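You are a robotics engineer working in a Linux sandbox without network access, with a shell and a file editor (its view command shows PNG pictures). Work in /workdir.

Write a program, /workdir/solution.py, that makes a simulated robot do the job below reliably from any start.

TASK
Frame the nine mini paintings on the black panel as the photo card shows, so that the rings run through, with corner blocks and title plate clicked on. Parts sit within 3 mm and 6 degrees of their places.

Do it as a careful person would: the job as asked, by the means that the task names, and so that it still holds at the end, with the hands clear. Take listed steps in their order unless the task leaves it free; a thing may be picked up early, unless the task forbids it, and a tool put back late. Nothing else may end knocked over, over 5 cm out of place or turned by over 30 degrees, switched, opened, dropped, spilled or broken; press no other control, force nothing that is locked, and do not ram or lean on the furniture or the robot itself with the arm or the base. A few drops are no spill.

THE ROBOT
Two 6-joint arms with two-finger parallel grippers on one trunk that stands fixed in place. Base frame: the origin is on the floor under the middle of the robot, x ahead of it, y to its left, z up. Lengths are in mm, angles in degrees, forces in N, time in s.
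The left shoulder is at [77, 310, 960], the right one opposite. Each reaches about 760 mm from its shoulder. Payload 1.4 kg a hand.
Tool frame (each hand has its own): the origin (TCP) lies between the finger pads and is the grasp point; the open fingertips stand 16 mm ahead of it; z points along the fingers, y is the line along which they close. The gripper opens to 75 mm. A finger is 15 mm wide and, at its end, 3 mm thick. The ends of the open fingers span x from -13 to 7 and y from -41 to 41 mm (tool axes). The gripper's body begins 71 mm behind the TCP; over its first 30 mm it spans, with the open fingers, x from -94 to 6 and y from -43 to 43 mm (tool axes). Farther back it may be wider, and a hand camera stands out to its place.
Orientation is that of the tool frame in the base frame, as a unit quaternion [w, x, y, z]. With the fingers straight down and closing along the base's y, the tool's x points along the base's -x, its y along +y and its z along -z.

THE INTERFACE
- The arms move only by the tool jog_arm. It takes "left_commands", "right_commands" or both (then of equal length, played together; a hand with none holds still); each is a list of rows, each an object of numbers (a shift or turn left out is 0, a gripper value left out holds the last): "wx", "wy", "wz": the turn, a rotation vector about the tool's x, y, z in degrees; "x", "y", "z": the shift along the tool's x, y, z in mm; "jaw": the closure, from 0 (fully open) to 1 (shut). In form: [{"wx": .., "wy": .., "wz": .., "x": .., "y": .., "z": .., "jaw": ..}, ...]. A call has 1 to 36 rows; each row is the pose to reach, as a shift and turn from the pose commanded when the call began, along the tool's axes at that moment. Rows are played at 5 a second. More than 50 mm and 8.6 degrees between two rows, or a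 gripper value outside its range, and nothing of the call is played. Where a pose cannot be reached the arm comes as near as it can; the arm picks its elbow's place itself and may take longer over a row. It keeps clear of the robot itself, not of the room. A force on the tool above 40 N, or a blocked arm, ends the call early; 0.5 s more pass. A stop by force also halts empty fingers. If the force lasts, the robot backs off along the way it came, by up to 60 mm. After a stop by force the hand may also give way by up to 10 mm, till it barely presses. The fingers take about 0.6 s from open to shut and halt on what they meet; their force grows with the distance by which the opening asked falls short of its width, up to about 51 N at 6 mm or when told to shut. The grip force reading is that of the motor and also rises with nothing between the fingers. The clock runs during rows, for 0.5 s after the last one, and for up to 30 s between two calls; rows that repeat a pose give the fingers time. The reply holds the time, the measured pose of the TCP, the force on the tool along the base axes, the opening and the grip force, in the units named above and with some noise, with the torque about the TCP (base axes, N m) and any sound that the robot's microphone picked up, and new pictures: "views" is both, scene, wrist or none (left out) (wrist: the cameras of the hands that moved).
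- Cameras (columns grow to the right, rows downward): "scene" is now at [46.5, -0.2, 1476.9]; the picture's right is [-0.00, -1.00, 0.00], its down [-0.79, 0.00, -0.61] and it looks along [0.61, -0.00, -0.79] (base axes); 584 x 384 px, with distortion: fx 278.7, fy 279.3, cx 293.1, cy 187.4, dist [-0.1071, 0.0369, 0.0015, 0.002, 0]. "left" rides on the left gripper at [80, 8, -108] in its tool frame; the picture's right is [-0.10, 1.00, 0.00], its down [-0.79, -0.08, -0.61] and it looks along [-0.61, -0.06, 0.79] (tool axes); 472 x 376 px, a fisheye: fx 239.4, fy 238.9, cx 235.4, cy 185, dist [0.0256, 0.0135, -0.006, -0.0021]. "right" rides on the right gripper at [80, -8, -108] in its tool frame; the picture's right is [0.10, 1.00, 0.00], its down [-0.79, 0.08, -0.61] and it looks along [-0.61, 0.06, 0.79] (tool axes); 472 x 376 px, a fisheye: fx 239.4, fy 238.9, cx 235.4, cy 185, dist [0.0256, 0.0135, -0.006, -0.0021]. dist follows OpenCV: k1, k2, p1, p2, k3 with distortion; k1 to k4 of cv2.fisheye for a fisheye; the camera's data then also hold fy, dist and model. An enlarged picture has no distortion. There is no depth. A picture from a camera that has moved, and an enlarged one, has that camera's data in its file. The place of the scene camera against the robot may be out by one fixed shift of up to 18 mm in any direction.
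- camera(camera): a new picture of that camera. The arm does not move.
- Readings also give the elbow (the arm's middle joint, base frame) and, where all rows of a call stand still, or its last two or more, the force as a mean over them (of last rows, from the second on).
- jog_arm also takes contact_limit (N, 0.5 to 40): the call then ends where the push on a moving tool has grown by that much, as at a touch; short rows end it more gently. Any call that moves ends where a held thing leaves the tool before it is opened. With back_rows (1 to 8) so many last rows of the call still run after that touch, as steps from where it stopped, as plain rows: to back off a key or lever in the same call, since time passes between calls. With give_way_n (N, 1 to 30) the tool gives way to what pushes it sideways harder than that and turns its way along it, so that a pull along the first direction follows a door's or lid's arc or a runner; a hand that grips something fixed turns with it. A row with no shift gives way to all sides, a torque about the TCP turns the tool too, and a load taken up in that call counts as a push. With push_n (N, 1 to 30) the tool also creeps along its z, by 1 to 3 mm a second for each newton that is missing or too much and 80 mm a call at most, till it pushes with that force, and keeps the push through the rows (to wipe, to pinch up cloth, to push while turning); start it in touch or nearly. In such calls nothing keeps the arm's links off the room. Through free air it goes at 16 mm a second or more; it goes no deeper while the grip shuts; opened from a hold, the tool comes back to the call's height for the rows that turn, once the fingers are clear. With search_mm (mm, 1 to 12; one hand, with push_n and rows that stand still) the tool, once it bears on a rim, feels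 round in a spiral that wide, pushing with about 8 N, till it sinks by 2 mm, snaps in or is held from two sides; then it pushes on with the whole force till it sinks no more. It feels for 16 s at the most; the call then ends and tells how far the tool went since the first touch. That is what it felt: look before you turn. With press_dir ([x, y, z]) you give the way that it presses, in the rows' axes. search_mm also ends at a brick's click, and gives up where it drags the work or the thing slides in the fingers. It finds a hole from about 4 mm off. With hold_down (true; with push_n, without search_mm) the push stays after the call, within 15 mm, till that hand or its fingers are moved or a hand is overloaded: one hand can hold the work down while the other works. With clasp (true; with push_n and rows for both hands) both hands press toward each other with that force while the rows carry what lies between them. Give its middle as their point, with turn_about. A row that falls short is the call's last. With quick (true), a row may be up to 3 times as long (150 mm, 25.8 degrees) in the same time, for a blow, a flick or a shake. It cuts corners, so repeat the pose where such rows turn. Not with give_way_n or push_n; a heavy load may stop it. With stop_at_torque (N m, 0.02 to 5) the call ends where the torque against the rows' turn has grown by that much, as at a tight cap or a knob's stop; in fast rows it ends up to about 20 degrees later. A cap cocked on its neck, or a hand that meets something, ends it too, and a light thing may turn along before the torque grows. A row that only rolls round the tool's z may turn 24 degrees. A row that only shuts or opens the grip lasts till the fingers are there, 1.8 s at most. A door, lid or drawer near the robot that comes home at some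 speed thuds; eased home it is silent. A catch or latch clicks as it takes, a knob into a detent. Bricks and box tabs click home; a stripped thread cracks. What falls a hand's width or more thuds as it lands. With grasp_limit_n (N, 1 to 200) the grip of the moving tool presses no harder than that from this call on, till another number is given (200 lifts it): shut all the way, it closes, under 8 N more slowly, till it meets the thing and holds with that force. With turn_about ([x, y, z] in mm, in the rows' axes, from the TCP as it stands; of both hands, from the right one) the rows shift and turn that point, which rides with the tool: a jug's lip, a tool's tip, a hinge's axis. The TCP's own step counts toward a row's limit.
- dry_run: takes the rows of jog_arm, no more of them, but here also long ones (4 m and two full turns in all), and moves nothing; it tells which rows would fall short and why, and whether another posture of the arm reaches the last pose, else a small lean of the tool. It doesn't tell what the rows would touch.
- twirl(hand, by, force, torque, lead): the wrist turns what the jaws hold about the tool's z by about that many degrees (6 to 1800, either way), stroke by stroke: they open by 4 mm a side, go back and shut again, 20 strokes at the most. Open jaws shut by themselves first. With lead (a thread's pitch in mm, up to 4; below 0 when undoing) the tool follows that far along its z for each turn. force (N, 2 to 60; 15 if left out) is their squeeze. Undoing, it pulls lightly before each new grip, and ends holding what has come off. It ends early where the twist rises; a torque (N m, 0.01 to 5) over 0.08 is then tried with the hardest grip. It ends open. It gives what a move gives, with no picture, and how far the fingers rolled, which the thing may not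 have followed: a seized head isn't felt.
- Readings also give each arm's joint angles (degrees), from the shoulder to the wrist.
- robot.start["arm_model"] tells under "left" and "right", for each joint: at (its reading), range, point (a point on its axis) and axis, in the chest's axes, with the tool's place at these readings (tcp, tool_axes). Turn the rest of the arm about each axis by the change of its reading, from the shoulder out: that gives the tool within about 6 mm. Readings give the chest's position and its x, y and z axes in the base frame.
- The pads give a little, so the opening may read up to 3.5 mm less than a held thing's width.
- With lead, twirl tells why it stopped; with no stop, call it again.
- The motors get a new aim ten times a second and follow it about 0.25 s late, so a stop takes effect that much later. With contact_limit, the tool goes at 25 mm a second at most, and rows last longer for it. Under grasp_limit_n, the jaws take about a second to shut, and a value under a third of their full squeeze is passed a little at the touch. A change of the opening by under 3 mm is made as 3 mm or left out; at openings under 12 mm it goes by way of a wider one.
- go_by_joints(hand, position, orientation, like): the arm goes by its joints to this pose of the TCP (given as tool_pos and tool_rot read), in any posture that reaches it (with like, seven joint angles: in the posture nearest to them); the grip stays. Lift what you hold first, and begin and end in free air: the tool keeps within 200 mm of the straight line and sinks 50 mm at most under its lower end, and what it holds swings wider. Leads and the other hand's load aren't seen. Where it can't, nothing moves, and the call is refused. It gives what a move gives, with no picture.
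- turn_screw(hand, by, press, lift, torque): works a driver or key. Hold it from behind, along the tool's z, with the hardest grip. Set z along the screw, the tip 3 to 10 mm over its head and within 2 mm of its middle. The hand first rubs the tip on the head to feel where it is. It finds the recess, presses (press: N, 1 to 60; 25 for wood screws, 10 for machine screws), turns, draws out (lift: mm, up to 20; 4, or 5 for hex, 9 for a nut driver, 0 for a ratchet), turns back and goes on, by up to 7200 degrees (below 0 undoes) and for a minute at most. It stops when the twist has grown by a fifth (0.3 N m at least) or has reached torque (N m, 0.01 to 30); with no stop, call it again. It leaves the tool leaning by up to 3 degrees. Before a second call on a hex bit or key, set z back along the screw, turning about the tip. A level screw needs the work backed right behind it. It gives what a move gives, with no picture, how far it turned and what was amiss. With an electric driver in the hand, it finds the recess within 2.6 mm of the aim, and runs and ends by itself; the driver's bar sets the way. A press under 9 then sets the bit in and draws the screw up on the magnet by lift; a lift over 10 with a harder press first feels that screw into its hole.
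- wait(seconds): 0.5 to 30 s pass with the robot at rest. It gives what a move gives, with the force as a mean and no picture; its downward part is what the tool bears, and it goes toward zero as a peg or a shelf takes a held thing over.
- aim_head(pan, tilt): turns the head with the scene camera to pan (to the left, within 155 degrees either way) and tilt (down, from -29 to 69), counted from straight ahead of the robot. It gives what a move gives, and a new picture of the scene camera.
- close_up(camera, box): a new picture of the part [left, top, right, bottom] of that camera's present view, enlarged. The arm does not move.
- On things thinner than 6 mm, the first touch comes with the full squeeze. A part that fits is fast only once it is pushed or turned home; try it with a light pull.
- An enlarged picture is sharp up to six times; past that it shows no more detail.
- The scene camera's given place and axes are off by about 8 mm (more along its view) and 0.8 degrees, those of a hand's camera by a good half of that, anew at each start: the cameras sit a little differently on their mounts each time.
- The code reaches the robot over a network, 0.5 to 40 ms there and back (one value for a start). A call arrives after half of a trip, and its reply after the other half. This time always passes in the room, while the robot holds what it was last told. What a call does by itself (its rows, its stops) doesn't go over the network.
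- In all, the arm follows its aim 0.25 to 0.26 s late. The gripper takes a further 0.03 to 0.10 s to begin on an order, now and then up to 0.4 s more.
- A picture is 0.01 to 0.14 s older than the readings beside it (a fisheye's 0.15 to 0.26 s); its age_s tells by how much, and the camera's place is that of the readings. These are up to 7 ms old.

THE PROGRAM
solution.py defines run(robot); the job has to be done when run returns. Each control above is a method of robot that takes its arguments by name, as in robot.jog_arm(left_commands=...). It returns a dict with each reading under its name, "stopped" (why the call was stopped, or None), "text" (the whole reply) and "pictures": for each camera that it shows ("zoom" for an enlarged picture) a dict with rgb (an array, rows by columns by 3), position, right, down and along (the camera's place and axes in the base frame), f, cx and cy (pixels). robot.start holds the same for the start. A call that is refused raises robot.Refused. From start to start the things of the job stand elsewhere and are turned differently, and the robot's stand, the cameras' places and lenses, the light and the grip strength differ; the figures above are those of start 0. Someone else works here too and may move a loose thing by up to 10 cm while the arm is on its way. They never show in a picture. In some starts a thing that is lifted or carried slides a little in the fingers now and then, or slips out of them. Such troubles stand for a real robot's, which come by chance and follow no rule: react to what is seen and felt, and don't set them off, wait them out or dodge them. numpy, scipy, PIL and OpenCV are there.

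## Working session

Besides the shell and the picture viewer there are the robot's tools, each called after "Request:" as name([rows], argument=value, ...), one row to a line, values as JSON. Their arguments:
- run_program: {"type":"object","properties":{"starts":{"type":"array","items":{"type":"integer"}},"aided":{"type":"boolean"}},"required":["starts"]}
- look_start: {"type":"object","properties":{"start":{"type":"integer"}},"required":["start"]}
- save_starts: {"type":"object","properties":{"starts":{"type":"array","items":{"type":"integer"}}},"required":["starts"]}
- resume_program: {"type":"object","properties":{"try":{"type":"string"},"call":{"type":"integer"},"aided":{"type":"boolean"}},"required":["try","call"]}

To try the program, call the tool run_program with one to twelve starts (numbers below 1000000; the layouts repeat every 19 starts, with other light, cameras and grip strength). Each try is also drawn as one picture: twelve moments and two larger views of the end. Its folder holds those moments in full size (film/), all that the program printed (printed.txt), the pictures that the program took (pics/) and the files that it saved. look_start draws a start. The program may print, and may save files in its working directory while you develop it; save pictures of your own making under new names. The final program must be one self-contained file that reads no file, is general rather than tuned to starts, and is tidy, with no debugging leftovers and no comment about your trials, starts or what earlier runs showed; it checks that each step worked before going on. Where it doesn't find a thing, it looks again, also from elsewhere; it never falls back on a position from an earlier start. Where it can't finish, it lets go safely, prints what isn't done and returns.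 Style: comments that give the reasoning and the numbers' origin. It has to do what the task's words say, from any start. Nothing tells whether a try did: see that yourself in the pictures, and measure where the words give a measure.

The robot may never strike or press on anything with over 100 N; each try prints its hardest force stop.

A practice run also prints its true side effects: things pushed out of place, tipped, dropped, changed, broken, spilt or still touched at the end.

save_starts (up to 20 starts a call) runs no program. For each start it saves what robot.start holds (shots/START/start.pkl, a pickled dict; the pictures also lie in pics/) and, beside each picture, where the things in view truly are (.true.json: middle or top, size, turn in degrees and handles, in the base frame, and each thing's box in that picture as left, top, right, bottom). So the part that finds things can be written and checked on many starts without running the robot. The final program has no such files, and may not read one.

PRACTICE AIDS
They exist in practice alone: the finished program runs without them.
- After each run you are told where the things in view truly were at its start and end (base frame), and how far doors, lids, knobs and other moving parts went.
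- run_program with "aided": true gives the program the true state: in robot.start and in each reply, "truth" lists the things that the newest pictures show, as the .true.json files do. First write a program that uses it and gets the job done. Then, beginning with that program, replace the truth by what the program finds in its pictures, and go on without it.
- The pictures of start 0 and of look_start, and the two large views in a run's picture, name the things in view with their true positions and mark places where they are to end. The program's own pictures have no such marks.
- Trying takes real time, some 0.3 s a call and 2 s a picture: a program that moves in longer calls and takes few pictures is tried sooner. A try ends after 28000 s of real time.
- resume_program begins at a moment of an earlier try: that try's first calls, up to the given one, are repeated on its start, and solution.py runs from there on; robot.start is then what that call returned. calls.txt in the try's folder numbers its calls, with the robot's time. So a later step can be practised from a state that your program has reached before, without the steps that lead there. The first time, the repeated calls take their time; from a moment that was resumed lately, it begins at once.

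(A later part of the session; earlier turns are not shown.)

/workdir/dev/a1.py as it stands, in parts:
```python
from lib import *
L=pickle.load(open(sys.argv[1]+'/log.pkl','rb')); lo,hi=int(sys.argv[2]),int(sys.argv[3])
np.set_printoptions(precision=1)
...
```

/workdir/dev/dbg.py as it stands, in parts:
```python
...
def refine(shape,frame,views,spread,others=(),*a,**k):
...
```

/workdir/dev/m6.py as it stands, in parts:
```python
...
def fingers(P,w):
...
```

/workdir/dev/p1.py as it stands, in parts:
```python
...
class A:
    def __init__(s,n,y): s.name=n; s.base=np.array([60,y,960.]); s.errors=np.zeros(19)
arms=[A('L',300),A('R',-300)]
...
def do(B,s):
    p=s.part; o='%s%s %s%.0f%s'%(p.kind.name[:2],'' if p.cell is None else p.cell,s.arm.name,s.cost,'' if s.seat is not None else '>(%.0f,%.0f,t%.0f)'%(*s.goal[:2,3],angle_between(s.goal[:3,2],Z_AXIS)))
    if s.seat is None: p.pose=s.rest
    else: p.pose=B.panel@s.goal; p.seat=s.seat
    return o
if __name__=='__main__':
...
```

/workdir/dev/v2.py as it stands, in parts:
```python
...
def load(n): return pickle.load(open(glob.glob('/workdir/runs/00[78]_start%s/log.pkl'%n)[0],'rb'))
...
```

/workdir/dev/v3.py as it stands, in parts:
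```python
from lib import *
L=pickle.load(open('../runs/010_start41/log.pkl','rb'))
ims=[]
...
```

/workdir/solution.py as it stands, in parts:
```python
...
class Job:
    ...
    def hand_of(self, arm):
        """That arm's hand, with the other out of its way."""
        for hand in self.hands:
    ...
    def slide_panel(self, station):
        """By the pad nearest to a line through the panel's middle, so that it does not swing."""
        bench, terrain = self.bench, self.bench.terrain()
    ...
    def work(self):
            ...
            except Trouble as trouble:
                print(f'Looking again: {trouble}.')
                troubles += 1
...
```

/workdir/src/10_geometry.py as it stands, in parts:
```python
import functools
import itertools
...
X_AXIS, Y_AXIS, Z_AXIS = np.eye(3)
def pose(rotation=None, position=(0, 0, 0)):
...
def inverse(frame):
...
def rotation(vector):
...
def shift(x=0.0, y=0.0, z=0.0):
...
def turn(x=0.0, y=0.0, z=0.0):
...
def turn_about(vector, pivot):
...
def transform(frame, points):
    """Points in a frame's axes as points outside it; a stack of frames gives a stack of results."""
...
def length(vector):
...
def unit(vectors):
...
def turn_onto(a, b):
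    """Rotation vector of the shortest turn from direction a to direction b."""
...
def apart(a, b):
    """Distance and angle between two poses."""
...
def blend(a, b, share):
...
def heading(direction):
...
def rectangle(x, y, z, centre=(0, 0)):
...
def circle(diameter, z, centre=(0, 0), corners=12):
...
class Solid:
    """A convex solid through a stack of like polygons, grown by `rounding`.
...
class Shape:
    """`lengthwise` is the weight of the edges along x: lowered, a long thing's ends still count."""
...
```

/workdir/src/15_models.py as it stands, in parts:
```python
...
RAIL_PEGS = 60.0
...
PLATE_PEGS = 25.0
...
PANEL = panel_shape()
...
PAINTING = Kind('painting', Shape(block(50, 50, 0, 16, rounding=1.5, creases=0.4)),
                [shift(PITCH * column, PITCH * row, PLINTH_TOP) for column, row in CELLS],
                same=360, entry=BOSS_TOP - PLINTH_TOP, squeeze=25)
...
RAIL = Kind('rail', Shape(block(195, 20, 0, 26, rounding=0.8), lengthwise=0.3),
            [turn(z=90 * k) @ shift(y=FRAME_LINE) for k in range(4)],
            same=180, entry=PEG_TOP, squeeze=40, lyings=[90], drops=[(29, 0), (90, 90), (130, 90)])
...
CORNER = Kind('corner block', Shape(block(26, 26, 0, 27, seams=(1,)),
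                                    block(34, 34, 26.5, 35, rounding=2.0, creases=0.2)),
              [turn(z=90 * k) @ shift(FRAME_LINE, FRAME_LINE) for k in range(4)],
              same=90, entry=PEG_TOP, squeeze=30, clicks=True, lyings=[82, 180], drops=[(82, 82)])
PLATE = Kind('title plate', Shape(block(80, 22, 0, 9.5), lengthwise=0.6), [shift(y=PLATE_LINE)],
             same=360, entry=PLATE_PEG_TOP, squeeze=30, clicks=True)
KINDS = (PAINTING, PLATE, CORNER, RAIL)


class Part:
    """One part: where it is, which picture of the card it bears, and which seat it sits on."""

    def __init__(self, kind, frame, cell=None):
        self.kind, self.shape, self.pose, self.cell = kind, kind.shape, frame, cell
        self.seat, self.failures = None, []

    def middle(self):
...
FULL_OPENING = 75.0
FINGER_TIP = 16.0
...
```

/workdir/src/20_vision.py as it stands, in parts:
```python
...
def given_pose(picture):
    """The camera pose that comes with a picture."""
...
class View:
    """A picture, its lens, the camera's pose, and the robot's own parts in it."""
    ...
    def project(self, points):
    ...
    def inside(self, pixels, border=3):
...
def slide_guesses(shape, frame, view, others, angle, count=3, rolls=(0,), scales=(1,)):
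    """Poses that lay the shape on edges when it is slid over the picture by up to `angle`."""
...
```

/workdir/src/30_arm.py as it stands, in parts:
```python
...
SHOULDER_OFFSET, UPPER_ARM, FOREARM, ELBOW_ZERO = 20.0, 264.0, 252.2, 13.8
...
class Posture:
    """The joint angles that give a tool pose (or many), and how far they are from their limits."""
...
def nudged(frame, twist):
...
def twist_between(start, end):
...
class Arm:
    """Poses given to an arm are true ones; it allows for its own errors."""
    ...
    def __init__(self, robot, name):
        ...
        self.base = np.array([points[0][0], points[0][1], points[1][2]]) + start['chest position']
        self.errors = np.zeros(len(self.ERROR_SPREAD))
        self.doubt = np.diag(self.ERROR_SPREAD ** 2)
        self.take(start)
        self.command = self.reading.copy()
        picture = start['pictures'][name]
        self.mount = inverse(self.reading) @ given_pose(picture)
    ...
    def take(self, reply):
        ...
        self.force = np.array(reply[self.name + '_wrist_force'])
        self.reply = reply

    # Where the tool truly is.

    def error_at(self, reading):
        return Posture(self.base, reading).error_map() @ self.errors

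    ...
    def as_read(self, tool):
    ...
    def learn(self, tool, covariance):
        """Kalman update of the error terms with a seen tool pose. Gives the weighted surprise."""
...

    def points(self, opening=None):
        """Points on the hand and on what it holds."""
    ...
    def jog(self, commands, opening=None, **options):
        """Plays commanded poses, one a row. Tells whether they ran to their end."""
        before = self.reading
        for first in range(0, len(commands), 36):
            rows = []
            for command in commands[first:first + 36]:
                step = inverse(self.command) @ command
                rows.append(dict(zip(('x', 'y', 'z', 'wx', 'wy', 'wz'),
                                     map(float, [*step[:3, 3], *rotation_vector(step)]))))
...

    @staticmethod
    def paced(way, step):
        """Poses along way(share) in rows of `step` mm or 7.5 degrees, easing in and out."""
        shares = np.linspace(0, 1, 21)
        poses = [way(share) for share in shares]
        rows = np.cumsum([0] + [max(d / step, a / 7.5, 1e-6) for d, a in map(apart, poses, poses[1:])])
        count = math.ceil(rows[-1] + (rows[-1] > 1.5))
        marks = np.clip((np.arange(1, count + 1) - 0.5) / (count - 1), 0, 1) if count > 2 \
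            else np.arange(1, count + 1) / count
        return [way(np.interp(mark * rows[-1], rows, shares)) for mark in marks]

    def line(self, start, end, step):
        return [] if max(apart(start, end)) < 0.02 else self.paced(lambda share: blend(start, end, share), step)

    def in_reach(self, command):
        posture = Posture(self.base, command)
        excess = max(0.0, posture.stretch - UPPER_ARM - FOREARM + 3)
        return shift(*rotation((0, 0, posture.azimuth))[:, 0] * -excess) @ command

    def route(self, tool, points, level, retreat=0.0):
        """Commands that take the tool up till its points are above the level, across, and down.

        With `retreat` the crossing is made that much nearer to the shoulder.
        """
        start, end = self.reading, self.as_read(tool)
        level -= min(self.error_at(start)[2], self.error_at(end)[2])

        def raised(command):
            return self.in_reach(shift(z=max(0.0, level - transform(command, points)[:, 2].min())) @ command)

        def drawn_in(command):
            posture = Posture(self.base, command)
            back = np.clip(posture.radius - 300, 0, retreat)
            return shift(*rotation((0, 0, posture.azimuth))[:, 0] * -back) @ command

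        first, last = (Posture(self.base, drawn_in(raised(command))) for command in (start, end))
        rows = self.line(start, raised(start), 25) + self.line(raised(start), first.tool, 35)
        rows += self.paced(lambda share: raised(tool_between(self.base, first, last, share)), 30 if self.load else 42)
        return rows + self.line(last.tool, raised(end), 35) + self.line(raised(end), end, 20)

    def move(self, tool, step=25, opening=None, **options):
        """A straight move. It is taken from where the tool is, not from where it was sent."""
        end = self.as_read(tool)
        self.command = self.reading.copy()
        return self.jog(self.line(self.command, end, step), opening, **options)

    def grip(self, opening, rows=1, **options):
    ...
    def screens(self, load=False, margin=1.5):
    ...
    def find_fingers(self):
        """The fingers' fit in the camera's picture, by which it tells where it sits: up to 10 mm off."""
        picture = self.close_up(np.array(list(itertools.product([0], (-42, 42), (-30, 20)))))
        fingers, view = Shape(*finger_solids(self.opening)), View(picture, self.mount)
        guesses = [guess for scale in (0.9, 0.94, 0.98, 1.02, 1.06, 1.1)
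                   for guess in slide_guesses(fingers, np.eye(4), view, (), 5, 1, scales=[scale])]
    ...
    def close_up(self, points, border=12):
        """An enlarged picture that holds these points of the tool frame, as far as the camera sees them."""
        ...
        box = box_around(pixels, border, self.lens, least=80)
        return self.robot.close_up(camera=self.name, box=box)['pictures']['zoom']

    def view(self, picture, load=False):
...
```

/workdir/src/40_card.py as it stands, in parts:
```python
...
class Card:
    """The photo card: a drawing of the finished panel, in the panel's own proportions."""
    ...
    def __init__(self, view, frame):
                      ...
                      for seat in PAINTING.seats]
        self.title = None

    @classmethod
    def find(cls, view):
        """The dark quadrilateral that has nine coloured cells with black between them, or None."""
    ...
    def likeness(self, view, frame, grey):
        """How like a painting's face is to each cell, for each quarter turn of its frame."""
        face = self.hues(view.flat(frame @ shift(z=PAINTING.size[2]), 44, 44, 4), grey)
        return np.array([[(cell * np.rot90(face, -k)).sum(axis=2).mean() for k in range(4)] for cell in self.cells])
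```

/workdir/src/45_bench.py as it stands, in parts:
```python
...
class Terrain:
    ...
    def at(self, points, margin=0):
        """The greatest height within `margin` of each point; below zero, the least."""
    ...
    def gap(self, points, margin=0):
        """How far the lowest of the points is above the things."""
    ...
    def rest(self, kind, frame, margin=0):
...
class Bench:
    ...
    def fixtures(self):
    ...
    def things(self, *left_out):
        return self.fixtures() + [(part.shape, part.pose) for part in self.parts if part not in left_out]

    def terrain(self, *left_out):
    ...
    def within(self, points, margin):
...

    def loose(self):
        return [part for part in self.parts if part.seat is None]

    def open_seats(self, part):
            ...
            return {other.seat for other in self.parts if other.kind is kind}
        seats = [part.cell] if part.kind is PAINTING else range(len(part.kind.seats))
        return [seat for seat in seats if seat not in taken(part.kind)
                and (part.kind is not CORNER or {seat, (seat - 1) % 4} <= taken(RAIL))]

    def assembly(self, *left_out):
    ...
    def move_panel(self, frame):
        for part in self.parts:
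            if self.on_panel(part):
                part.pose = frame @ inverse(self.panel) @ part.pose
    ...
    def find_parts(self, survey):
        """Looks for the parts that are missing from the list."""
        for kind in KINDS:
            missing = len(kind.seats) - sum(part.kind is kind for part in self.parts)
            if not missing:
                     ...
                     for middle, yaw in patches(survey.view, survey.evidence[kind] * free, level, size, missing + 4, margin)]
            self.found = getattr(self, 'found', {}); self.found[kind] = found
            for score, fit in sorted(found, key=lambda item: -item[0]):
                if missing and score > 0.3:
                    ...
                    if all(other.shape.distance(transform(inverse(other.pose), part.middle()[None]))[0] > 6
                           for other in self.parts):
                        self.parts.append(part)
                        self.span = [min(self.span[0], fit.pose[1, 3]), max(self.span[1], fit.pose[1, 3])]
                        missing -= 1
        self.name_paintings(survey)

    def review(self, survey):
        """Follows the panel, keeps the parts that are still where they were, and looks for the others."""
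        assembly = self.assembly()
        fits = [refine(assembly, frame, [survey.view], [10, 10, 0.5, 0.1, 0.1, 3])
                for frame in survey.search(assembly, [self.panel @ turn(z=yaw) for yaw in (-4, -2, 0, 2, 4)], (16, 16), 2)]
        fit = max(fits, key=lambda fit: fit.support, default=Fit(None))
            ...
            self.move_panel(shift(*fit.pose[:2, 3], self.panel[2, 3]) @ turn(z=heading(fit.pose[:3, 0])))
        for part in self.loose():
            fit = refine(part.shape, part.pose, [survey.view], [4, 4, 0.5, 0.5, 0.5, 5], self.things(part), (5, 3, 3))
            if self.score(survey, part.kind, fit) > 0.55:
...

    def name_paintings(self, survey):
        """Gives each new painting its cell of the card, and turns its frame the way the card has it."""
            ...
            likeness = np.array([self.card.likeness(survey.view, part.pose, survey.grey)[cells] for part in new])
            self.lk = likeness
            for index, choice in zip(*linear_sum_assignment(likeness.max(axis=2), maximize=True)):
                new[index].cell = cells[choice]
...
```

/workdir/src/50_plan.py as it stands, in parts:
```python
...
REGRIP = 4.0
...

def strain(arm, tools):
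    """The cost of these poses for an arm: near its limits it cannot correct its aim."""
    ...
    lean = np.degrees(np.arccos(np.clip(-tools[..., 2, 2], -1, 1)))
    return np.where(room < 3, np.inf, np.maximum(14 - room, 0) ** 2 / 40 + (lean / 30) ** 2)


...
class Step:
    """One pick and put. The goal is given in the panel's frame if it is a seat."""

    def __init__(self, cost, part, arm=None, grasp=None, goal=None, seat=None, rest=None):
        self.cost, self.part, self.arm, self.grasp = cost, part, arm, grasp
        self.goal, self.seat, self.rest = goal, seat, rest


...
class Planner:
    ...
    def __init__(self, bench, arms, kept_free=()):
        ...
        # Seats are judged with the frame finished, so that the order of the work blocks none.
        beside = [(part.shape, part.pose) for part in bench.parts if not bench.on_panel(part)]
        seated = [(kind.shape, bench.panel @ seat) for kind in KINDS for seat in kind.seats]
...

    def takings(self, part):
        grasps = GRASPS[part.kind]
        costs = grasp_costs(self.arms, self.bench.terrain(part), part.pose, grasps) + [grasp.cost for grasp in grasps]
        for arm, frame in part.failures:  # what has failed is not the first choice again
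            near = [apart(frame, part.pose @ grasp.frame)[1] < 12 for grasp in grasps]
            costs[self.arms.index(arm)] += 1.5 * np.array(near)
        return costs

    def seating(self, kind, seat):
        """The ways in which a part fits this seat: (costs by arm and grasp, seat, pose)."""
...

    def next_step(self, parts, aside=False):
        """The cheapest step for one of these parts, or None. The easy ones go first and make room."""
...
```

View /tmp/s.png

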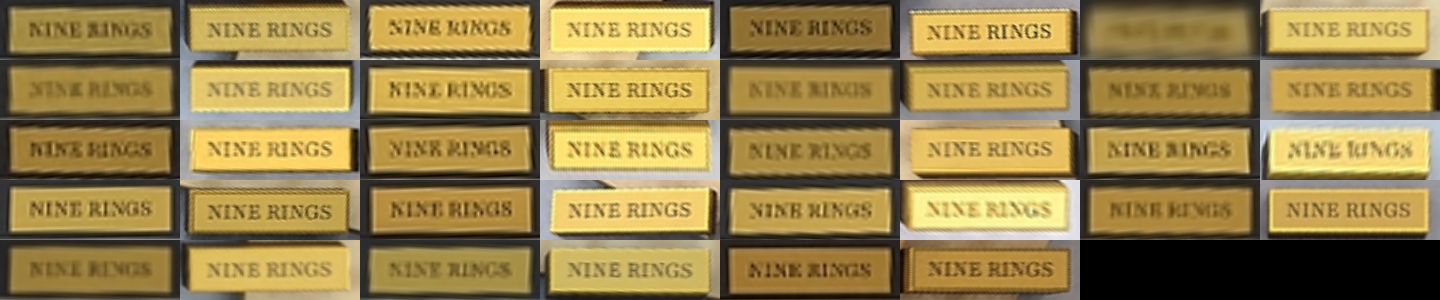

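View /tmp/r.png

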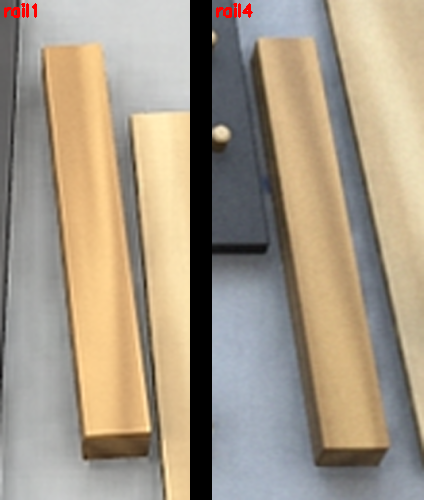

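```bash
cd /workdir/dev; cat > t4.py <<'E'
from lib import *
R='../runs/010_start41'
L=pickle.load(open(R+'/log.pkl','rb'))
p=json.load(open(R+'/pics/012_zoom.json')); p['rgb']=cv2.imread(R+'/pics/012_zoom.png')[:,:,::-1]
card=Card.find(View(p,given_pose(p)))
for c in L['cases']:
    if c['tag'] in('pain','insppain'):
        pic=dict(c['pic'],rgb=cv2.imdecode(c['pic']['rgb'],1)); v=View(pic,c['camera'])
        lk=card.likeness(v,c['pose'],(150,150,150)); s=np.sort(lk.ravel())
        print(c['call'],c['tag'],np.unravel_index(lk.argmax(),lk.shape),s[-1].round(3),(s[-1]-s[-2]).round(3))
E
python3 t4.py; grep -n "STEP" ../runs/010_start41/trace.txt; python3 a1.py ../runs/010_start41 130 142
```

```text
33 pain (np.int64(6), np.int64(0)) 0.974 0.179
36 pain (np.int64(6), np.int64(0)) 0.958 0.162
72 insppain (np.int64(6), np.int64(0)) 0.988 0.204
151 pain (np.int64(7), np.int64(0)) 0.971 0.219
154 pain (np.int64(7), np.int64(0)) 0.944 0.206
172 insppain (np.int64(7), np.int64(0)) 0.971 0.217
365 pain (np.int64(4), np.int64(0)) 0.88 0.019
368 pain (np.int64(4), np.int64(0)) 0.797 0.015
387 insppain (np.int64(4), np.int64(0)) 0.996 0.026
8:  30    38 STEP painting 7 [323.4 -46.7 743.6] right cost 1.3 lean 5 seat 6 [-64.  -64.    7.5] real 39
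59: 129   148 STEP title plate [ 309.2 -253.4  752.5] right cost 1.2 lean 0 seat 0 [   0. -145.    0.] real 181
67: 148   164 STEP painting 8 [398.4 185.6 752.6] left cost 1.2 lean 0 seat 7 [  0.  -64.    7.5] real 199
85: 172   192 STEP rail [ 488.6 -387.1  752.6] right cost 1.4 lean 0 seat 2 [  -0. -111.    0.] real 231
109: 203   226 STEP rail [ 490.3 -337.2  752.6] right cost 1.4 lean 0 seat 3 [111.  -0.   0.] real 274
142: 242   261 STEP corner block [ 346.8 -525.3  743.5] right cost 0.0 lean 0 seat 3 [ 111. -111.    0.] real 316
169: 279   301 STEP rail [ 493.8 -237.6  752.6] right cost 1.4 lean 0 seat 1 [-111.    0.    0.] real 365
190: 306   329 STEP corner block [ 529.5 -535.3  743.6] right cost 0.0 lean 0 seat 2 [-111. -111.    0.] real 398
233: 361   380 STEP painting 5 [377.2 309.7 752.5] left cost 2.1 lean 10 seat 4 [0.  0.  7.5] real 479
252: 387   414 STEP rail [ 552.9 -437.7  752.6] right cost 2.1 lean 10 seat 0 [  0. 111.   0.] real 519
274: 418   450 STEP corner block [ 302.5 -402.   752.6] right cost 0.0 lean 0 seat 0 [111. 111.   0.] real 558
130 jog 13 {} asked [ 182.6  308.  -162.1    1.     2.2   -2.2] got [ 183.5  309.6 -162.5    1.6    2.1   -2.3] F [-0.3, -0.1, 0.2] 46.0 
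131    wait [ 0.  -0.4 -0.1] [ 290.5 -266.7  793.1] F [0.4, 0.4, 1.8]
133 jog 1 {} asked [  0.2  -2.5 -14.1  -6.2   1.   -0.1] got [  1.1  -3.3 -13.5  -6.7   1.    0. ] F [0.3, -0.8, 0.8] 46.0 
134    wait [ 0.  -0.5 -0.5] [ 291.6 -270.5  779.1] F [-0.3, 0.8, 0.0]
136 jog 1 {} asked [-0.4 -1.1 -0.6  2.   0.  -0.2] got [-1.  -2.   0.5  2.   0.1 -0.2] F [0.5, -0.5, 0.0] 46.0 
137    wait [-0.1 -0.1  0. ] [ 290.5 -272.6  779.6] F [0.5, 0.4, 1.0]
139 jog 5 {'contact_limit': 8} asked [  0.5   1.  -17.3  -0.1   0.1  -0.1] got [ -0.7   1.6 -13.1   0.1   0.7   0.2] F [0.2, -1.0, 2.4] 46.0 STOP
140 jog 1 {'contact_limit': 8} asked [ 1.2 -0.5 -3.9 -0.2 -0.6 -0.3] got [-0.7  0.  -0.2 -0.  -0.  -0.3] F [-0.3, -0.1, 0.7] 46.0 STOP
141 jog 2 {} asked [ 0.2 -0.  25.2 -0.  -0.   0. ] got [-0.1 -0.4 23.2 -0.1 -0.5  0. ] F [0.4, -0.4, -0.2] 46.0 
142 jog 13 {} asked [-175.6 -307.3  165.3    2.7   -3.3    3.1] got [-173.1 -307.7  167.8    2.5   -3.     2.9] F [-0.3, 0.6, -0.6] 46.0 
```

```bash
cd /workdir; cp -r src /tmp/src_old; python3 - <<'E'
import re
def sub(f,a,b,n=1):
    s=open(f).read(); assert s.count(a)>=1,(f,a); assert n!=1 or s.count(a)==1,(f,a,s.count(a)); open(f,'w').write(s.replace(a,b))

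# ---------------- models
f='src/15_models.py'
sub(f,'''class Part:
    """One part: where it is, which picture of the card it bears, and which seat it sits on."""

    def __init__(self, kind, frame, cell=None):
        self.kind, self.shape, self.pose, self.cell = kind, kind.shape, frame, cell
        self.seat, self.failures = None, []
''','''HOLES = Shape(*(Solid([circle(9, z, (x, 0)) for z in (-0.1, 0.1)], creases=0) for x in (-RAIL_PEGS, RAIL_PEGS)))
# The points of a part that have to meet the pegs or the boss.
ENTRIES = {PAINTING: rectangle(33, 33, 0), RAIL: np.outer((-RAIL_PEGS, RAIL_PEGS), X_AXIS),
           CORNER: rectangle(20, 20, 0), PLATE: np.outer((-PLATE_PEGS, PLATE_PEGS), X_AXIS)}


class Part:
    """One part, and what is known of it."""

    def __init__(self, kind, frame, cell=None):
        self.kind, self.shape, self.pose = kind, kind.shape, frame
        self.cell = cell        # a painting's place on the card
        self.grip = None        # the arm and the grasp, while it is held
        self.seat = None        # the seat that it is on
        self.home = False       # a hand's camera has seen it sit right there
        self.clicked = False
        self.looks = 0          # how often a hand has looked at it on its seat
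''')
sub(f,'''KINDS = (PAINTING, PLATE, CORNER, RAIL)


HOLES''','''KINDS = (PAINTING, PLATE, CORNER, RAIL)

HOLES''')

# ---------------- arm
f='src/30_arm.py'
sub(f,'''        self.errors = np.zeros(len(self.ERROR_SPREAD))
        self.doubt = np.diag(self.ERROR_SPREAD ** 2)
''','''        self.errors = np.zeros(len(self.ERROR_SPREAD))
        self.doubt = np.diag(self.ERROR_SPREAD ** 2)
        self.failures = []      # tool poses at which a step went wrong
        self.snaps = 0          # clicks heard so far
''')
sub(f,'''        self.reply = reply
''','''        self.snaps += any(word in str(reply.get('heard')) for word in ('snap', 'click'))
        self.reply = reply
''')
sub(f,'''    def points(self, opening=None):''','''    def note_failure(self):
        """Other ways are preferred from now on, and the next look searches 4 mm and 0.8 degrees wider."""
        self.failures.append(self.tool())
        self.doubt += np.diag((self.ERROR_SPREAD / 3) ** 2)

    def points(self, opening=None):''')
sub(f,'''        before = self.reading
        for first in range(0, len(commands), 36):
''','''        before = self.reading
        # A row may step 50 mm and 8.6 degrees at the most, and a call has 36 rows.
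        commands = [blend(a, b, (k + 1) / count) for a, b in zip([self.command] + commands, commands)
                    for count in [1 + int(max(np.divide(apart(a, b), (48, 8.3))))] for k in range(count)]
        for first in range(0, len(commands), 36):
''')
sub(f,'''        start, end = self.reading, self.as_read(tool)
''','''        start, end = self.command, self.as_read(tool)
''')
sub(f,'''    def move(self, tool, step=25, opening=None, **options):
        """A straight move. It is taken from where the tool is, not from where it was sent."""
        end = self.as_read(tool)
        self.command = self.reading.copy()
        return self.jog(self.line(self.command, end, step), opening, **options)
''','''    def settle(self):
        """Allows for the gap between where the tool was sent and where it is.

        Friction stops it about 0.6 mm off at random, and making up for all of that
        would overshoot. A gap four times as wide is no chance.
        """
        self.command = blend(self.command, self.reading, 1 if apart(self.command, self.reading)[0] > 2.5 else 0.4)

    def move(self, tool, step=25, opening=None, **options):
        self.settle()
        return self.jog(self.line(self.command, self.as_read(tool), step), opening, **options)

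    def push_down(self, force, rows, **options):
        return self.grip(None, rows, push_n=force, press_dir=[float(-value) for value in self.command[2, :3]], **options)
''')
sub(f,"(0.9, 0.94, 0.98, 1.02, 1.06, 1.1)","np.arange(0.84, 1.17, 0.04)")
sub(f,"up to 10 mm off.","some way off its given place.")
sub(f,'''        return self.robot.close_up(camera=self.name, box=box)['pictures']['zoom']
''','''        reply = self.robot.close_up(camera=self.name, box=box)
        self.listen(reply)
        return reply['pictures']['zoom']
''')
sub(f,'''        self.snaps += any(word in str(reply.get('heard')) for word in ('snap', 'click'))
        self.reply = reply
''','''        self.reply = reply
        self.listen(reply)

    def listen(self, reply):
        self.snaps += any(word in str(reply.get('heard')) for word in ('snap', 'click'))
''')

# ---------------- card
f='src/40_card.py'
sub(f,"        self.title = None\n","        self.title = self.script(view, frame @ PLATE.seats[0], 66, 12)\n")
open(f,'a').write('''

    @staticmethod
    def script(view, frame, width, height):
        """Dark strokes of about a millimetre, without the shade of their ground."""
        grey = np.float32(np.log(view.flat(frame, width, height, 0.5).mean(axis=2) + 10))
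        return cv2.GaussianBlur(grey, (0, 0), 6) - cv2.GaussianBlur(grey, (0, 0), 1)

    def title_match(self, view, frame):
        """How like the plate's title is to the card's: about 0.8 the right way round, else 0.4."""
        face = self.script(view, frame @ shift(z=PLATE.size[2]), 76, 18)
        return max(cv2.matchTemplate(face, cv2.resize(self.title, None, fx=scale, fy=scale), cv2.TM_CCOEFF_NORMED).max()
                   for scale in (0.95, 0.98, 1.01, 1.04, 1.07))
''')
s=open(f).read().replace('for cell in self.cells])\n\n\n    @staticmethod','for cell in self.cells])\n\n    @staticmethod'); open(f,'w').write(s)

# ---------------- bench
f='src/45_bench.py'
sub(f,'''        return self.fixtures() + [(part.shape, part.pose) for part in self.parts if part not in left_out]
''','''        return self.fixtures() + [(part.shape, part.pose) for part in self.lying() if part not in left_out]
''')
sub(f,'''    def loose(self):
        return [part for part in self.parts if part.seat is None]
''','''    def lying(self):
        return [part for part in self.parts if not part.grip]

    def loose(self):
        return [part for part in self.lying() if part.seat is None]

    def strays(self):
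        return [part for part in self.loose() if self.on_panel(part)]
''')
sub(f,'''        seats = [part.cell] if part.kind is PAINTING else range(len(part.kind.seats))
        return [seat for seat in seats if seat not in taken(part.kind)
                and (part.kind is not CORNER or {seat, (seat - 1) % 4} <= taken(RAIL))]
''','''
        def covered(seat):
            points = transform(self.panel @ part.kind.seats[seat], part.kind.skin)
            return any(other.shape.distance(transform(inverse(other.pose), points)).min() < 12
                       for other in self.strays() if other is not part)

        seats = [part.cell] if part.kind is PAINTING else range(len(part.kind.seats))
        return [seat for seat in seats if seat not in taken(part.kind) and not covered(seat)
                and (part.kind is not CORNER or {seat, (seat - 1) % 4} <= taken(RAIL))]

    def claim_seat(self, part):
        """Takes a part that is found on a seat as seated. A hand has yet to look at it."""
        for seat, yaw in itertools.product(self.open_seats(part), range(0, 360, part.kind.same)):
            frame = self.panel @ part.kind.seats[seat] @ turn(z=yaw)
            distance, angle = apart(frame, part.pose)
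            if distance < 4 and angle < 6:
                part.seat, part.pose = seat, frame
''')
sub(f,'''        for part in self.parts:
            if self.on_panel(part):''','''        for part in self.lying():
            if self.on_panel(part):''')
sub(f,'''            for part in self.parts:
                free &=''','''            for part in self.lying():
                free &=''')
sub(f,"            self.found = getattr(self, 'found', {}); self.found[kind] = found\n","")
sub(f,"            self.lk = likeness\n","")
sub(f,'''        """Looks for the parts that are missing from the list."""
''','''        """Looks for the parts that are missing from the list."""
        known = len(self.parts)
''')
sub(f,'''                           for other in self.parts):
                        self.parts.append(part)''','''                           for other in self.lying()):
                        self.parts.append(part)''')
sub(f,'''        self.name_paintings(survey)

    def review''','''        self.name_paintings(survey)
        for part in reversed(self.parts[known:]):  # the rails, found last, claim their seats before the blocks
            if part.kind is not PAINTING:
                self.identify(survey.view, part)
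            self.claim_seat(part)

    def review''')
s=open(f).read()
a=s.index("        for part in self.loose():\n            fit = refine(part.shape, part.pose, [survey.view]"); b=s.index("    def name_paintings")
s=s[:a]+'''        for part in self.lying():
            if not survey.view.inside(survey.view.project(part.middle()), 20):
                continue
            fit = refine(part.shape, part.pose, [survey.view], [4, 4, 0.5, 0.5, 0.5, 5], self.things(part), (5, 3, 3))
            if part.seat is not None:
                part.home &= part.looks > 2 or self.seems_home(survey, part, fit)
            elif self.score(survey, part.kind, fit) > 0.55:
                part.pose = fit.pose
            else:
                self.parts.remove(part)
        self.find_parts(survey)

    def seems_home(self, survey, part, fit):
        """Whether a seated part looks right from the head, to which a raised part seems shifted."""
        if part.kind is PAINTING:
            likeness = self.card.likeness(survey.view, part.pose, survey.grey)
            if likeness[part.cell, 0] < likeness.max() - 0.02:
                return False
        distance, angle = apart(fit.pose, part.pose)
        return self.score(survey, part.kind, fit) > 0.3 and distance < 2.5 and angle < 4

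'''+s[b:].rstrip('\n')+'''

    def identify(self, view, part):
        """Turns a part's pose to suit its picture, title or holes. Tells whether it was right before."""
        before, cell = part.pose, part.cell
        if part.kind is PAINTING:
            # Glare on the varnish lowers every likeness, so only a clear difference counts.
            likeness = self.card.likeness(view, before, (150, 150, 150))
            if likeness.max() > max(0.85, likeness[cell].max() + 0.08):
                part.cell = int(likeness.max(axis=1).argmax())
                self.parts = [other for other in self.parts if other is part or other.cell != part.cell]
            if likeness[part.cell].max() > max(0.8, likeness[part.cell, 0] + 0.05):
                part.pose = before @ turn(z=90 * likeness[part.cell].argmax())
        elif part.kind is PLATE:
            if self.card.title_match(view, before @ turn(z=180)) > self.card.title_match(view, before) + 0.1:
                part.pose = before @ turn(z=180)
        elif part.kind is RAIL:
            flipped = before @ shift(z=RAIL.size[2]) @ turn(y=180)
            if self.holes_show(view, part, flipped) > self.holes_show(view, part, before):
                part.pose = flipped
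        return part.pose is before and part.cell == cell

    def holes_show(self, view, rail, frame):
        """Above zero if the rail's holes are seen where this pose has them, below if not; zero if out of sight."""
        if frame[:3, 2] @ unit(frame[:3, 3] - view.camera[:3, 3]) < 0.25:
            return 0.0
        fit = refine(HOLES, frame, [view], [2, 2, 2, 0.5, 0.5, 0.5], self.things(rail), reaches=(5, 3))
        return fit.support - 0.4 if fit.count else 0.0
'''
open(f,'w').write(s)

# ---------------- plan
f='src/50_plan.py'
sub(f,'''    return np.where(room < 3, np.inf, np.maximum(14 - room, 0) ** 2 / 40 + (lean / 30) ** 2)
''','''    costs = np.where(room < 3, np.inf, np.maximum(14 - room, 0) ** 2 / 40 + (lean / 30) ** 2)
    for failure in arm.failures:  # what has failed is not the first choice again
        near = np.linalg.norm(tools[..., :2, 3] - failure[:2, 3], axis=-1) < 25
        costs = costs + near * (0.7 + 1.5 * (angles_to(tools, failure) < 15))
    return costs
''')
sub(f,'''def strain(arm, tools):''','''def angles_to(tools, other):
    return np.degrees(np.arccos(np.clip(((tools[..., :3, :3] * other[:3, :3]).sum(axis=(-1, -2)) - 1) / 2, -1, 1)))


def strain(arm, tools):''')
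sub(f,'''    """One pick and put. The goal is given in the panel's frame if it is a seat."""

    def __init__(self, cost, part, arm=None, grasp=None, goal=None, seat=None, rest=None):
        self.cost, self.part, self.arm, self.grasp = cost, part, arm, grasp
        self.goal, self.seat, self.rest = goal, seat, rest
''','''    """One pick and put, or one pull. The goal is given in the panel's frame if it is a seat."""

    def __init__(self, cost, part, arm=None, grasp=None, goal=None, seat=None, rest=None, pull=None):
        self.cost, self.part, self.arm, self.grasp = cost, part, arm, grasp
        self.goal, self.seat, self.rest, self.pull = goal, seat, rest, pull
''')
sub(f,"for part in bench.parts if not bench.on_panel(part)]","for part in bench.lying() if not bench.on_panel(part)]")
s=open(f).read()
a=s.index("    def takings(self, part):"); b=s.index("    def seating(")
s=s[:a]+'''    def takings(self, part):
        """The costs of taking a part, by arm and grasp. One that is held has only the grip that it has."""
        grasps = GRASPS[part.kind]
        if part.grip:
            return np.array([[0 if (arm, grasp) == part.grip else np.inf for grasp in grasps] for arm in self.arms])
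        return grasp_costs(self.arms, self.bench.terrain(part), part.pose, grasps) + [grasp.cost for grasp in grasps]

'''+s[b:]
a=s.index("    def next_step(")
s=s[:a]+'''    @staticmethod
    def hooks(part, bearing):
        """Poses of the shut fingers, leaning along the bearing, with their side on the part's far top edge.

        Rolled a quarter turn, the camera is clear of the table at any lean, and the hand
        reaches 60 mm farther than it can grip. On the edge, the press both draws the part
        and keeps it from toppling.
        """
        ahead, aside, _ = rotation((0, 0, bearing)).T
        points, frames = transform(part.pose, part.kind.skin), []
        across = points @ aside
        for share, lean in itertools.product((-0.35, -0.2, 0, 0.2, 0.35) if np.ptp(across) > 120 else [0], range(40, 66, 5)):
            line = part.middle() @ aside + share * np.ptp(across)
            under = points[np.abs(across - line) < 8]
            axes = turn(z=bearing) @ turn(y=180 - lean)
            # The finger's side tapers by 9 degrees; 8 mm behind the tip it is 4.2 mm thick.
            touch = under[(under @ (axes @ turn(y=-9))[:3, 0]).argmin()]
            frame = shift(*touch + aside * (line - touch @ aside)) @ axes @ shift(-4.2, 0, 8 - FINGER_TIP)
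            frames += [(frame @ turn(z=roll), lean, 2 * abs(share)) for roll in (-90, 90)]
        return [Grasp(inverse(part.pose) @ frame, 0, lean, cost) for frame, lean, cost in frames]

    def awkwardness(self, part, terrain, frame):
        """The cost of the best grip on a part at this pose. Where there is none, nearer is better."""
        grasps = GRASPS[part.kind]
        costs = grasp_costs(self.arms, terrain, frame, grasps) + [grasp.cost for grasp in grasps]
        return min(costs.min(), min(length(frame[:3, 3] - arm.base) for arm in self.arms) / 25)

    def dragged(self, part):
        """The best way to draw a part along the table to where it can be gripped."""
        terrain, points = self.bench.terrain(part), transform(part.pose, part.kind.skin)
        best, now = Step(np.inf, part), self.awkwardness(part, terrain, part.pose)
        ground = terrain.at(points).max() + 1
        for bearing in range(-120, 121, 15):
            grasps = self.hooks(part, bearing)
            tools = part.pose @ np.array([grasp.frame for grasp in grasps])
            costs = np.array([strain(arm, tools) for arm in self.arms]) + [grasp.cost for grasp in grasps]
            for distance in range(0, 121, 15):
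                pull = rotation((0, 0, bearing)) @ (-distance, 0, 0)
                moved = shift(*pull) @ tools
                able = clear_of(terrain, moved, 0, 2) & np.isfinite([strain(arm, moved) for arm in self.arms])
                costs = np.where(able, costs, np.inf)
                blocked = distance and (terrain.at(points + pull, 2 if distance > 15 else 0).max() > ground
                                        or not self.bench.within(points + pull, 20).all())
                if blocked or costs.min() >= best.cost:
                    break
                then = self.awkwardness(part, terrain, shift(*pull) @ part.pose)
                if then < now - 0.5 and costs.min() + then + distance / 60 < best.cost:
                    arm, index = np.unravel_index(costs.argmin(), costs.shape)
                    best = Step(costs.min() + then + distance / 60, part, self.arms[arm], grasps[index], pull=pull)
        return best

    def next_step(self, parts, aside=False):
        """The cheapest step for one of these parts, or None. The easy ones go first and make room."""
        for step in sorted(map(self.direct, parts), key=lambda step: step.cost):
            if step.cost > REGRIP + 1:
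                step = min(step, self.staged(step.part, aside), key=lambda step: step.cost)
            if step.cost < np.inf:
                return step
        step = min((self.dragged(part) for part in parts if not part.grip), key=lambda step: step.cost, default=None)
        return step if step and step.cost < np.inf else None
'''
open(f,'w').write(s)
E
cat > src/60_hands.py <<'E'
# ----------------------------------------------------------------------------
# The work of one hand. It looks before and after each step.
# ----------------------------------------------------------------------------

CRUISE = 64.0   # over the table: 17 mm above the tallest thing, and no hard fall for a part that slips
# The shut fingers with their tips at the origin, in all the ways in which they can press on it.
PRESSES = np.array([turn(z=yaw) @ turn(y=180 - lean) @ turn(x=tilt) @ shift(1, 0, -FINGER_TIP)
                    for yaw in range(0, 360, 15) for lean in range(-25, 26, 5) for tilt in (-12, 0, 12)])


class Trouble(Exception):
    """A step has not worked. The table is looked over and the work is planned anew."""


def upright(position, yaw=0.0):
    """The tool with its fingers down and its camera facing along `yaw`."""
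    return shift(*position) @ turn(z=yaw) @ turn(y=180)


class Hand:
    # How far a thing may be from where it was last seen: three shifts, three turns.
    PANEL_DOUBT = np.array([0.7, 0.7, 0.05, 0.02, 0.02, 0.2])
    PART_DOUBT = np.array([3.0, 3.0, 0.5, 0.3, 0.3, 3.0])
    LEANING_DOUBT = np.array([3.0, 3.0, 2.5, 4.0, 4.0, 3.0])

    def __init__(self, robot, name):
        self.arm, self.side = Arm(robot, name), 1 if name == 'left' else -1
        self.bench, self.parked, self.ready = None, False, False

    # Getting about.

    def travel(self, tool, opening=None):
        arm, self.parked = self.arm, False
        points = arm.points(max(arm.opening, opening or 0))
        arm.settle()
        rows = arm.route(tool, points, self.bench.level + CRUISE if self.bench else 0)
        if self.bench:
            card, frame = self.bench.stand
            for retreat in (60, 120, 200):
                swept = transform(inverse(frame) @ shift(*arm.errors[10:13]) @ np.array(rows), points)
                gaps = card.distance(swept.reshape(-1, 3), 60.0).reshape(len(rows), -1).min(axis=1)
                if gaps.min() > min(25, gaps[0] - 3, gaps[-1] - 3):
                    break
                rows = arm.route(tool, points, self.bench.level + CRUISE, retreat)
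        self.check(arm.jog(rows, opening))

    def move(self, tool, **options):
        self.check(self.arm.move(tool, **options))

    def check(self, went_through):
        if not went_through:
            raise Trouble(self.arm.reply['stopped'])

    def park(self):
        """Beside the trunk, where the hand hides nothing from the head and is out of the other's way."""
        if not self.parked:
            self.travel(upright(self.arm.base + (70, 260 * self.side, 0), 75 * self.side))
            self.parked = True

    def above(self, tool, gap, opening=None):
        """The pose raised till the hand and its load are `gap` above all that is near them."""
        points = np.vstack([self.arm.points(opening), self.arm.points(0)])
        lack = gap - self.bench.terrain().gap(transform(tool, points), round(gap * 0.8))
        return shift(z=max(lack, 0)) @ tool

    def lower(self, tool, limit=8):
        """Goes down gently. Tells by how much it falls short. Friction can feign a touch, so it tries again."""
        for _ in range(3):
            before = self.arm.tool()
            arrived = self.arm.move(tool, step=5, contact_limit=limit)
            short = self.arm.tool()[2, 3] - tool[2, 3]
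            if arrived or short < 2 or apart(before, self.arm.tool())[0] < 1:
                break
        return short

    # Looking.

    def locate(self, view, shape, guesses, others):
        """Where a thing is, of which `guesses` hold likely poses and their doubts; None if it is not there.

        What differs from the expected is shared out between the thing's pose and the
        arm's errors, so that the hand is then right against the thing.
        """
        tool = self.arm.tool()
        tcp, lever, best = tool[:3, 3], np.eye(6), (0.0,)
        for wide in (False, True):
            for frame, doubt in guesses:
                lever[:3, 3:] = np.radians(np.cross(np.eye(3), tcp - frame[:3, 3])).T
                own = lever @ np.diag(doubt ** 2) @ lever.T
                spread = np.sqrt(self.arm.spread() ** 2 + np.diag(own))
                starts = [frame]
                if wide:
                    distance = length(frame[:3, 3] - view.camera[:3, 3])
                    angle = min(math.degrees(3 * spread[:3].max() / distance) + spread[3:5].max(), 12)
                    starts = slide_guesses(shape, frame, view, others, angle, rolls=np.array([-1.3, 0, 1.3]) * spread[5],
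                                           scales=1 + np.array([-1.5, 0, 1.5]) * spread[2] / distance)
                for start in starts:
                    fit = refine(shape, start, [view], 3 * spread, others, pivot=tcp, prior=frame)
                    seen = frame @ inverse(fit.pose) @ tool
                    # A fit is the less likely the farther it strays, and the freer it was to do so.
                    score = fit.support - 0.004 * ((twist_between(tool, seen) / spread) ** 2).sum() - 0.01 * doubt[3]
                    best = max(best, (score, frame, seen, fit.covariance, own), key=lambda item: item[0])
            if best[0] > 0.68:
                break
        if best[0] < 0.42:
            return None
        _, frame, seen, covariance, own = best
        twist = -own @ self.arm.learn(seen, covariance + own)
        return shift(*twist[:3]) @ turn_about(twist[3:], tcp) @ frame

    def picture_of(self, points, border=12):
        return self.arm.close_up(transform(inverse(self.arm.tool()), points), border)

    def find_part(self, part):
        """Finds a loose part. Tells whether it is the way round that the plan took it to be."""
        bench = self.bench
        view = self.arm.view(self.picture_of(transform(part.pose, part.shape.corners), 30))
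        ground, guesses = bench.terrain(part), []
        for frame in [ground.rest(part.kind, part.pose, margin) for margin in (0, -3, 3)]:
            if all(max(apart(frame, other)) > 0.5 for other, _ in guesses):
                flat = min(abs(frame[2, 2] - lying[2, 2]) for lying in part.kind.lyings) < 1e-4
                guesses.append((frame, self.PART_DOUBT if flat else self.LEANING_DOUBT))
        if np.ptp(ground.at(transform(part.pose, part.kind.skin), 3)) > 0.5:
            guesses.append((part.pose, self.LEANING_DOUBT))
        found = self.locate(view, part.shape, guesses, bench.things(part))
        if found is None:
            raise Trouble(f'the {part} is not where it was')
        part.pose = found
        return bench.identify(view, part)

    def find_panel(self, picture, *left_out):
        bench = self.bench
        others = [(part.shape, part.pose) for part in bench.loose() + list(left_out)] + bench.fixtures()[1:]
        found = self.locate(self.arm.view(picture, load=True), bench.assembly(*left_out),
                            [(bench.panel, self.PANEL_DOUBT)], others)
        if found is None:
            raise Trouble('the panel is not where it was')
        bench.move_panel(found)

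    def find_load(self, picture, known=True):
        """How the part sits in the fingers. They hold its sides; along them it may have slid or swung.

        Once that is known, only a clearly better fit changes it: the edges of the
        things behind the part would otherwise draw it away bit by bit.
        """
        arm, part = self.arm, self.arm.load
        view, pivot = View(picture, arm.mount, arm.screens()), np.array([0, 0, FINGER_TIP - 6])
        others = [(shape, inverse(arm.tool()) @ frame) for shape, frame in self.bench.things()]

        def fitted(start, spread, reaches):
            return refine(part.shape, start, [view], spread, others, reaches, pivot, arm.hold)

        fit = fitted(arm.hold, [1.5, 0.4, 1.5, 0.3, 1.5, 0.3], (6, 3, 3))
        if known:
            kept = fitted(arm.hold, [0.003] * 6, (3,))
            fit = fit if fit.support > kept.support + 0.08 else kept
        if fit.support < 0.7:
            starts = [start for swing in (-10, -5, 0, 5, 10) for start in slide_guesses(
                part.shape, turn_about((0, swing, 0), pivot) @ arm.hold, view, others, 4, 1, scales=(0.96, 1, 1.04))]
            other = max((fitted(start, [8, 0.4, 8, 0.3, 10, 0.3], (10, 5, 3, 3)) for start in starts),
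                        key=lambda fit: fit.support)
            fit = other if other.support > fit.support + 0.12 else fit
        if fit.support < 0.3:
            raise Trouble(f'the {part} is not seen in the fingers')
        arm.hold = fit.pose

    def get_bearings(self):
        """Finds the camera's place on the hand, and the arm's errors from two views of the panel."""
        arm, middle = self.arm, self.bench.panel[:3, 3]
        fits = []
        for yaw in (20, 45, 0):  # facing outward, the black fingers are seen against something light
            self.travel(upright((370, arm.base[1] + 30 * self.side, self.bench.level + 160), yaw * self.side), FULL_OPENING)
            fits.append(arm.find_fingers())
            if fits[-1].support > 0.8:
                break
        arm.mount = inverse(max(fits, key=lambda fit: fit.support).pose) @ arm.mount
        for bearing, height in ((55, 135), (5, 100)):
            yaw = heading(middle - arm.base) - self.side * (bearing - 35)
            place = middle + rotation((0, 0, yaw)) @ (-150, 0, height)
            place -= unit((place - arm.base) * (1, 1, 0)) * max(0, length((place - arm.base)[:2]) - 440)
            self.travel(upright(place, heading(middle - place)))
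            self.find_panel(self.picture_of(transform(self.bench.panel, PANEL.solids[0].corners), 25))
        self.ready = True

    # Taking and letting go.

    def approach(self, place, opening, look):
        """Brings the fingers down to the pose that place() gives, unless a look on the way says no."""
        self.travel(self.above(place(), 18, opening), opening)
        if not look():
            return False
        for _ in range(4):
            self.move(self.above(place(), 5, opening))
            if not look():
                return False
            miss = twist_between(self.arm.tool(), place())
            if length(miss[:2]) < 2 and length(miss[3:]) < 2:
                break
        if self.lower(place()) > 3.5:
            self.arm.move(shift(z=25) @ self.arm.tool())
            raise Trouble('the fingers came down on something')
        return True

    def shut(self, width, squeeze):
        """The pads give, so the opening may read up to 3.5 mm under the width."""
        self.arm.grip(0, 3, grasp_limit_n=squeeze)
        if not -4 < self.arm.opening - width < 2.5:
            self.release()
            raise Trouble('the fingers did not close on the part')

    def look_for_holes(self, rail, tool):
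        """A rail on its side shows which side its holes are on only to a camera that faces it."""
        tools = np.array([shift(z=45) @ turn_about((0, 0, yaw), tool[:3, 3]) @ tool for yaw in (-90, -70, -50, 50, 70, 90)])
        self.travel(self.above(tools[(strain(self.arm, tools) + (0, 1, 3, 3, 1, 0)).argmin()], 30, 60), 60)
        return self.find_part(rail)

    def pick(self, part, grasp):
        """Takes a part up. Tells whether it did: one that is not the way round it seemed needs a new plan."""
        arm, ground = self.arm, self.bench.terrain(part)
        spare = next((spare for spare in (24, 18, 13, 9) if clear_of(ground, part.pose @ grasp.frame, grasp.width + spare, 3)), 7)
        opening = min(grasp.width + spare, FULL_OPENING)

        def place():
            tool = part.pose @ grasp.frame
            return shift(z=np.clip(1 - ground.gap(transform(tool, hand_points(round(opening))[0])), 0, 3)) @ tool

        if part.kind is RAIL and abs(part.pose[2, 2]) < 0.7 and not self.look_for_holes(part, place()):
            return False
        if not self.approach(place, opening, lambda: self.find_part(part)):
            return False
        self.shut(grasp.width, part.kind.squeeze)
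        # The closing fingers square the part to themselves and centre it.
        hold = inverse(arm.tool()) @ part.pose
        hold = turn_about(turn_onto(hold[:3, :3] @ grasp.frame[:3, 1], Y_AXIS), Z_AXIS * FINGER_TIP) @ hold
        arm.load, arm.hold = part, shift(y=-transform(hold, grasp.frame[:3, 3])[1]) @ hold
        part.grip, part.clicked, part.looks = (arm, grasp), False, 0
        self.move(self.above(arm.tool(), 18), step=12)
        self.find_load(arm.close_up(transform(arm.hold, part.shape.corners), 20), known=False)
        return True

    def check_load(self):
        """Strikes a part that has slipped out of the fingers off the list, to be looked for anew."""
        part = self.arm.load
        if part and self.arm.grip(None) is not None and self.arm.opening < part.grip[1].width - 6:
            self.bench.parts.remove(part)
            self.arm.load = None

    def release(self, away=Z_AXIS):
        """Opens by 3.5 mm a side, which is clear of the neighbours, and draws the fingers off."""
        arm = self.arm
        if arm.load:
            arm.load.pose, arm.load.grip, arm.load = arm.tool() @ arm.hold, None, None
        arm.grip(min(arm.opening + 7, FULL_OPENING), 3)
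        arm.move(shift(*22 * away) @ arm.tool(), step=8)

    def set_down(self, goal, rest):
        arm, part = self.arm, self.arm.load
        self.travel(self.above(goal @ inverse(arm.hold), 12))
        self.find_load(arm.close_up(transform(arm.hold, part.shape.corners), 20))
        if self.lower(shift(z=-3) @ goal @ inverse(arm.hold)) > 9:
            raise Trouble(f'something lies where the {part} was to go')
        self.release(-arm.tool()[:3, 2] if apart(goal, rest)[1] > 1 else Z_AXIS)
        part.pose = rest

    # Seating.

    def picture_of_seat(self, kind, seat, frame):
        """A picture of a part at `frame`, with 35 mm of the panel round its seat."""
        around = rectangle(kind.size[0] + 70, kind.size[1] + 70, 0)
        return self.picture_of(np.vstack([transform(seat, around), transform(frame, kind.shape.corners)]))

    def look_at_seat(self, goal):
        """Where the held part's holes are against its seat, from one picture of both."""
        arm, kind = self.arm, self.arm.load.kind
        picture = self.picture_of_seat(kind, self.bench.panel @ goal, arm.tool() @ arm.hold)
        self.find_load(picture)
        self.find_panel(picture)
        return transform(inverse(self.bench.panel @ goal) @ arm.tool() @ arm.hold, ENTRIES[kind])

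    def seat(self, seat, goal):
        arm, part, kind = self.arm, self.arm.load, self.arm.load.kind
        # A corner block has only half a millimetre between the rails' ends: it comes in from outside.
        outward = np.sign(goal[:3, 3]) * (kind is CORNER)
        snaps = arm.snaps

        def aim(height, aside=0.5):
            return self.bench.panel @ shift(*(aside * outward + height * Z_AXIS)) @ goal @ inverse(arm.hold)

        def is_on():
            return self.look_at_seat(goal)[:, 2].max() < kind.entry - 2.5

        self.travel(self.above(aim(0, 4), 18))
        self.look_at_seat(goal)
        for _ in range(3):
            if kind is CORNER:
                self.move(aim(kind.entry + 4, 4), step=12)
                self.look_at_seat(goal)
            for _ in range(4):
                self.move(aim(kind.entry + 3), step=12)
                miss = self.look_at_seat(goal) - transform(inverse(self.bench.panel @ goal) @ aim(0) @ arm.hold, ENTRIES[kind])
                if np.linalg.norm(miss[:, :2], axis=1).max() < 1.2 and np.ptp(miss[:, 2]) < 1.5:
                    break
            self.lower(aim(CORNER_DROP if kind is CORNER else -1))
            if is_on():
                break
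            arm.push_down(6, 2, search_mm=4)
            if is_on():
                break
            self.move(shift(z=8) @ arm.tool())
        else:
            raise Trouble(f'the {part} does not go onto its seat')
        self.release()
        part.seat, part.pose, part.clicked = seat, self.bench.panel @ goal, arm.snaps > snaps
        self.confirm(part)

    def confirm(self, part):
        """Makes sure of a seated part under the hand. One that does not sit right counts as loose again."""
        part.looks += 1
        if self.sits(part) and part.kind.clicks and not part.clicked:
            self.press(part)
        part.home = part.seat is not None

    def sits(self, part):
        """Whether a part is down on its seat, and the right way round."""
        bench, kind = self.bench, part.kind
        picture = self.picture_of_seat(kind, part.pose, part.pose)
        self.find_panel(picture, part)
        seat, view = part.pose, self.arm.view(picture)
        fits = [refine(kind.shape, shift(z=height) @ seat, [view], [1, 1, 5, 2, 2, 2], bench.things(part), (5, 3, 3), prior=seat)
                for height in (0, kind.entry / 2, kind.entry)]
        fit = max(fits, key=lambda fit: fit.support + 0.05 * (fit is fits[0]))
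        if fit.support < 0.35:
            bench.parts.remove(part)
            raise Trouble(f'the {part} is not on its seat')
        holes = transform(inverse(seat) @ fit.pose, ENTRIES[kind]) - ENTRIES[kind]
        if holes[:, 2].max() > kind.entry - 2.5 or np.abs(holes[:, :2]).max() > 3:
            part.seat, part.pose = None, fit.pose
        elif not bench.identify(view, part):
            part.seat = None
        return part.seat is not None

    def press(self, part):
        """Presses a part home with the shut fingertips till it clicks.

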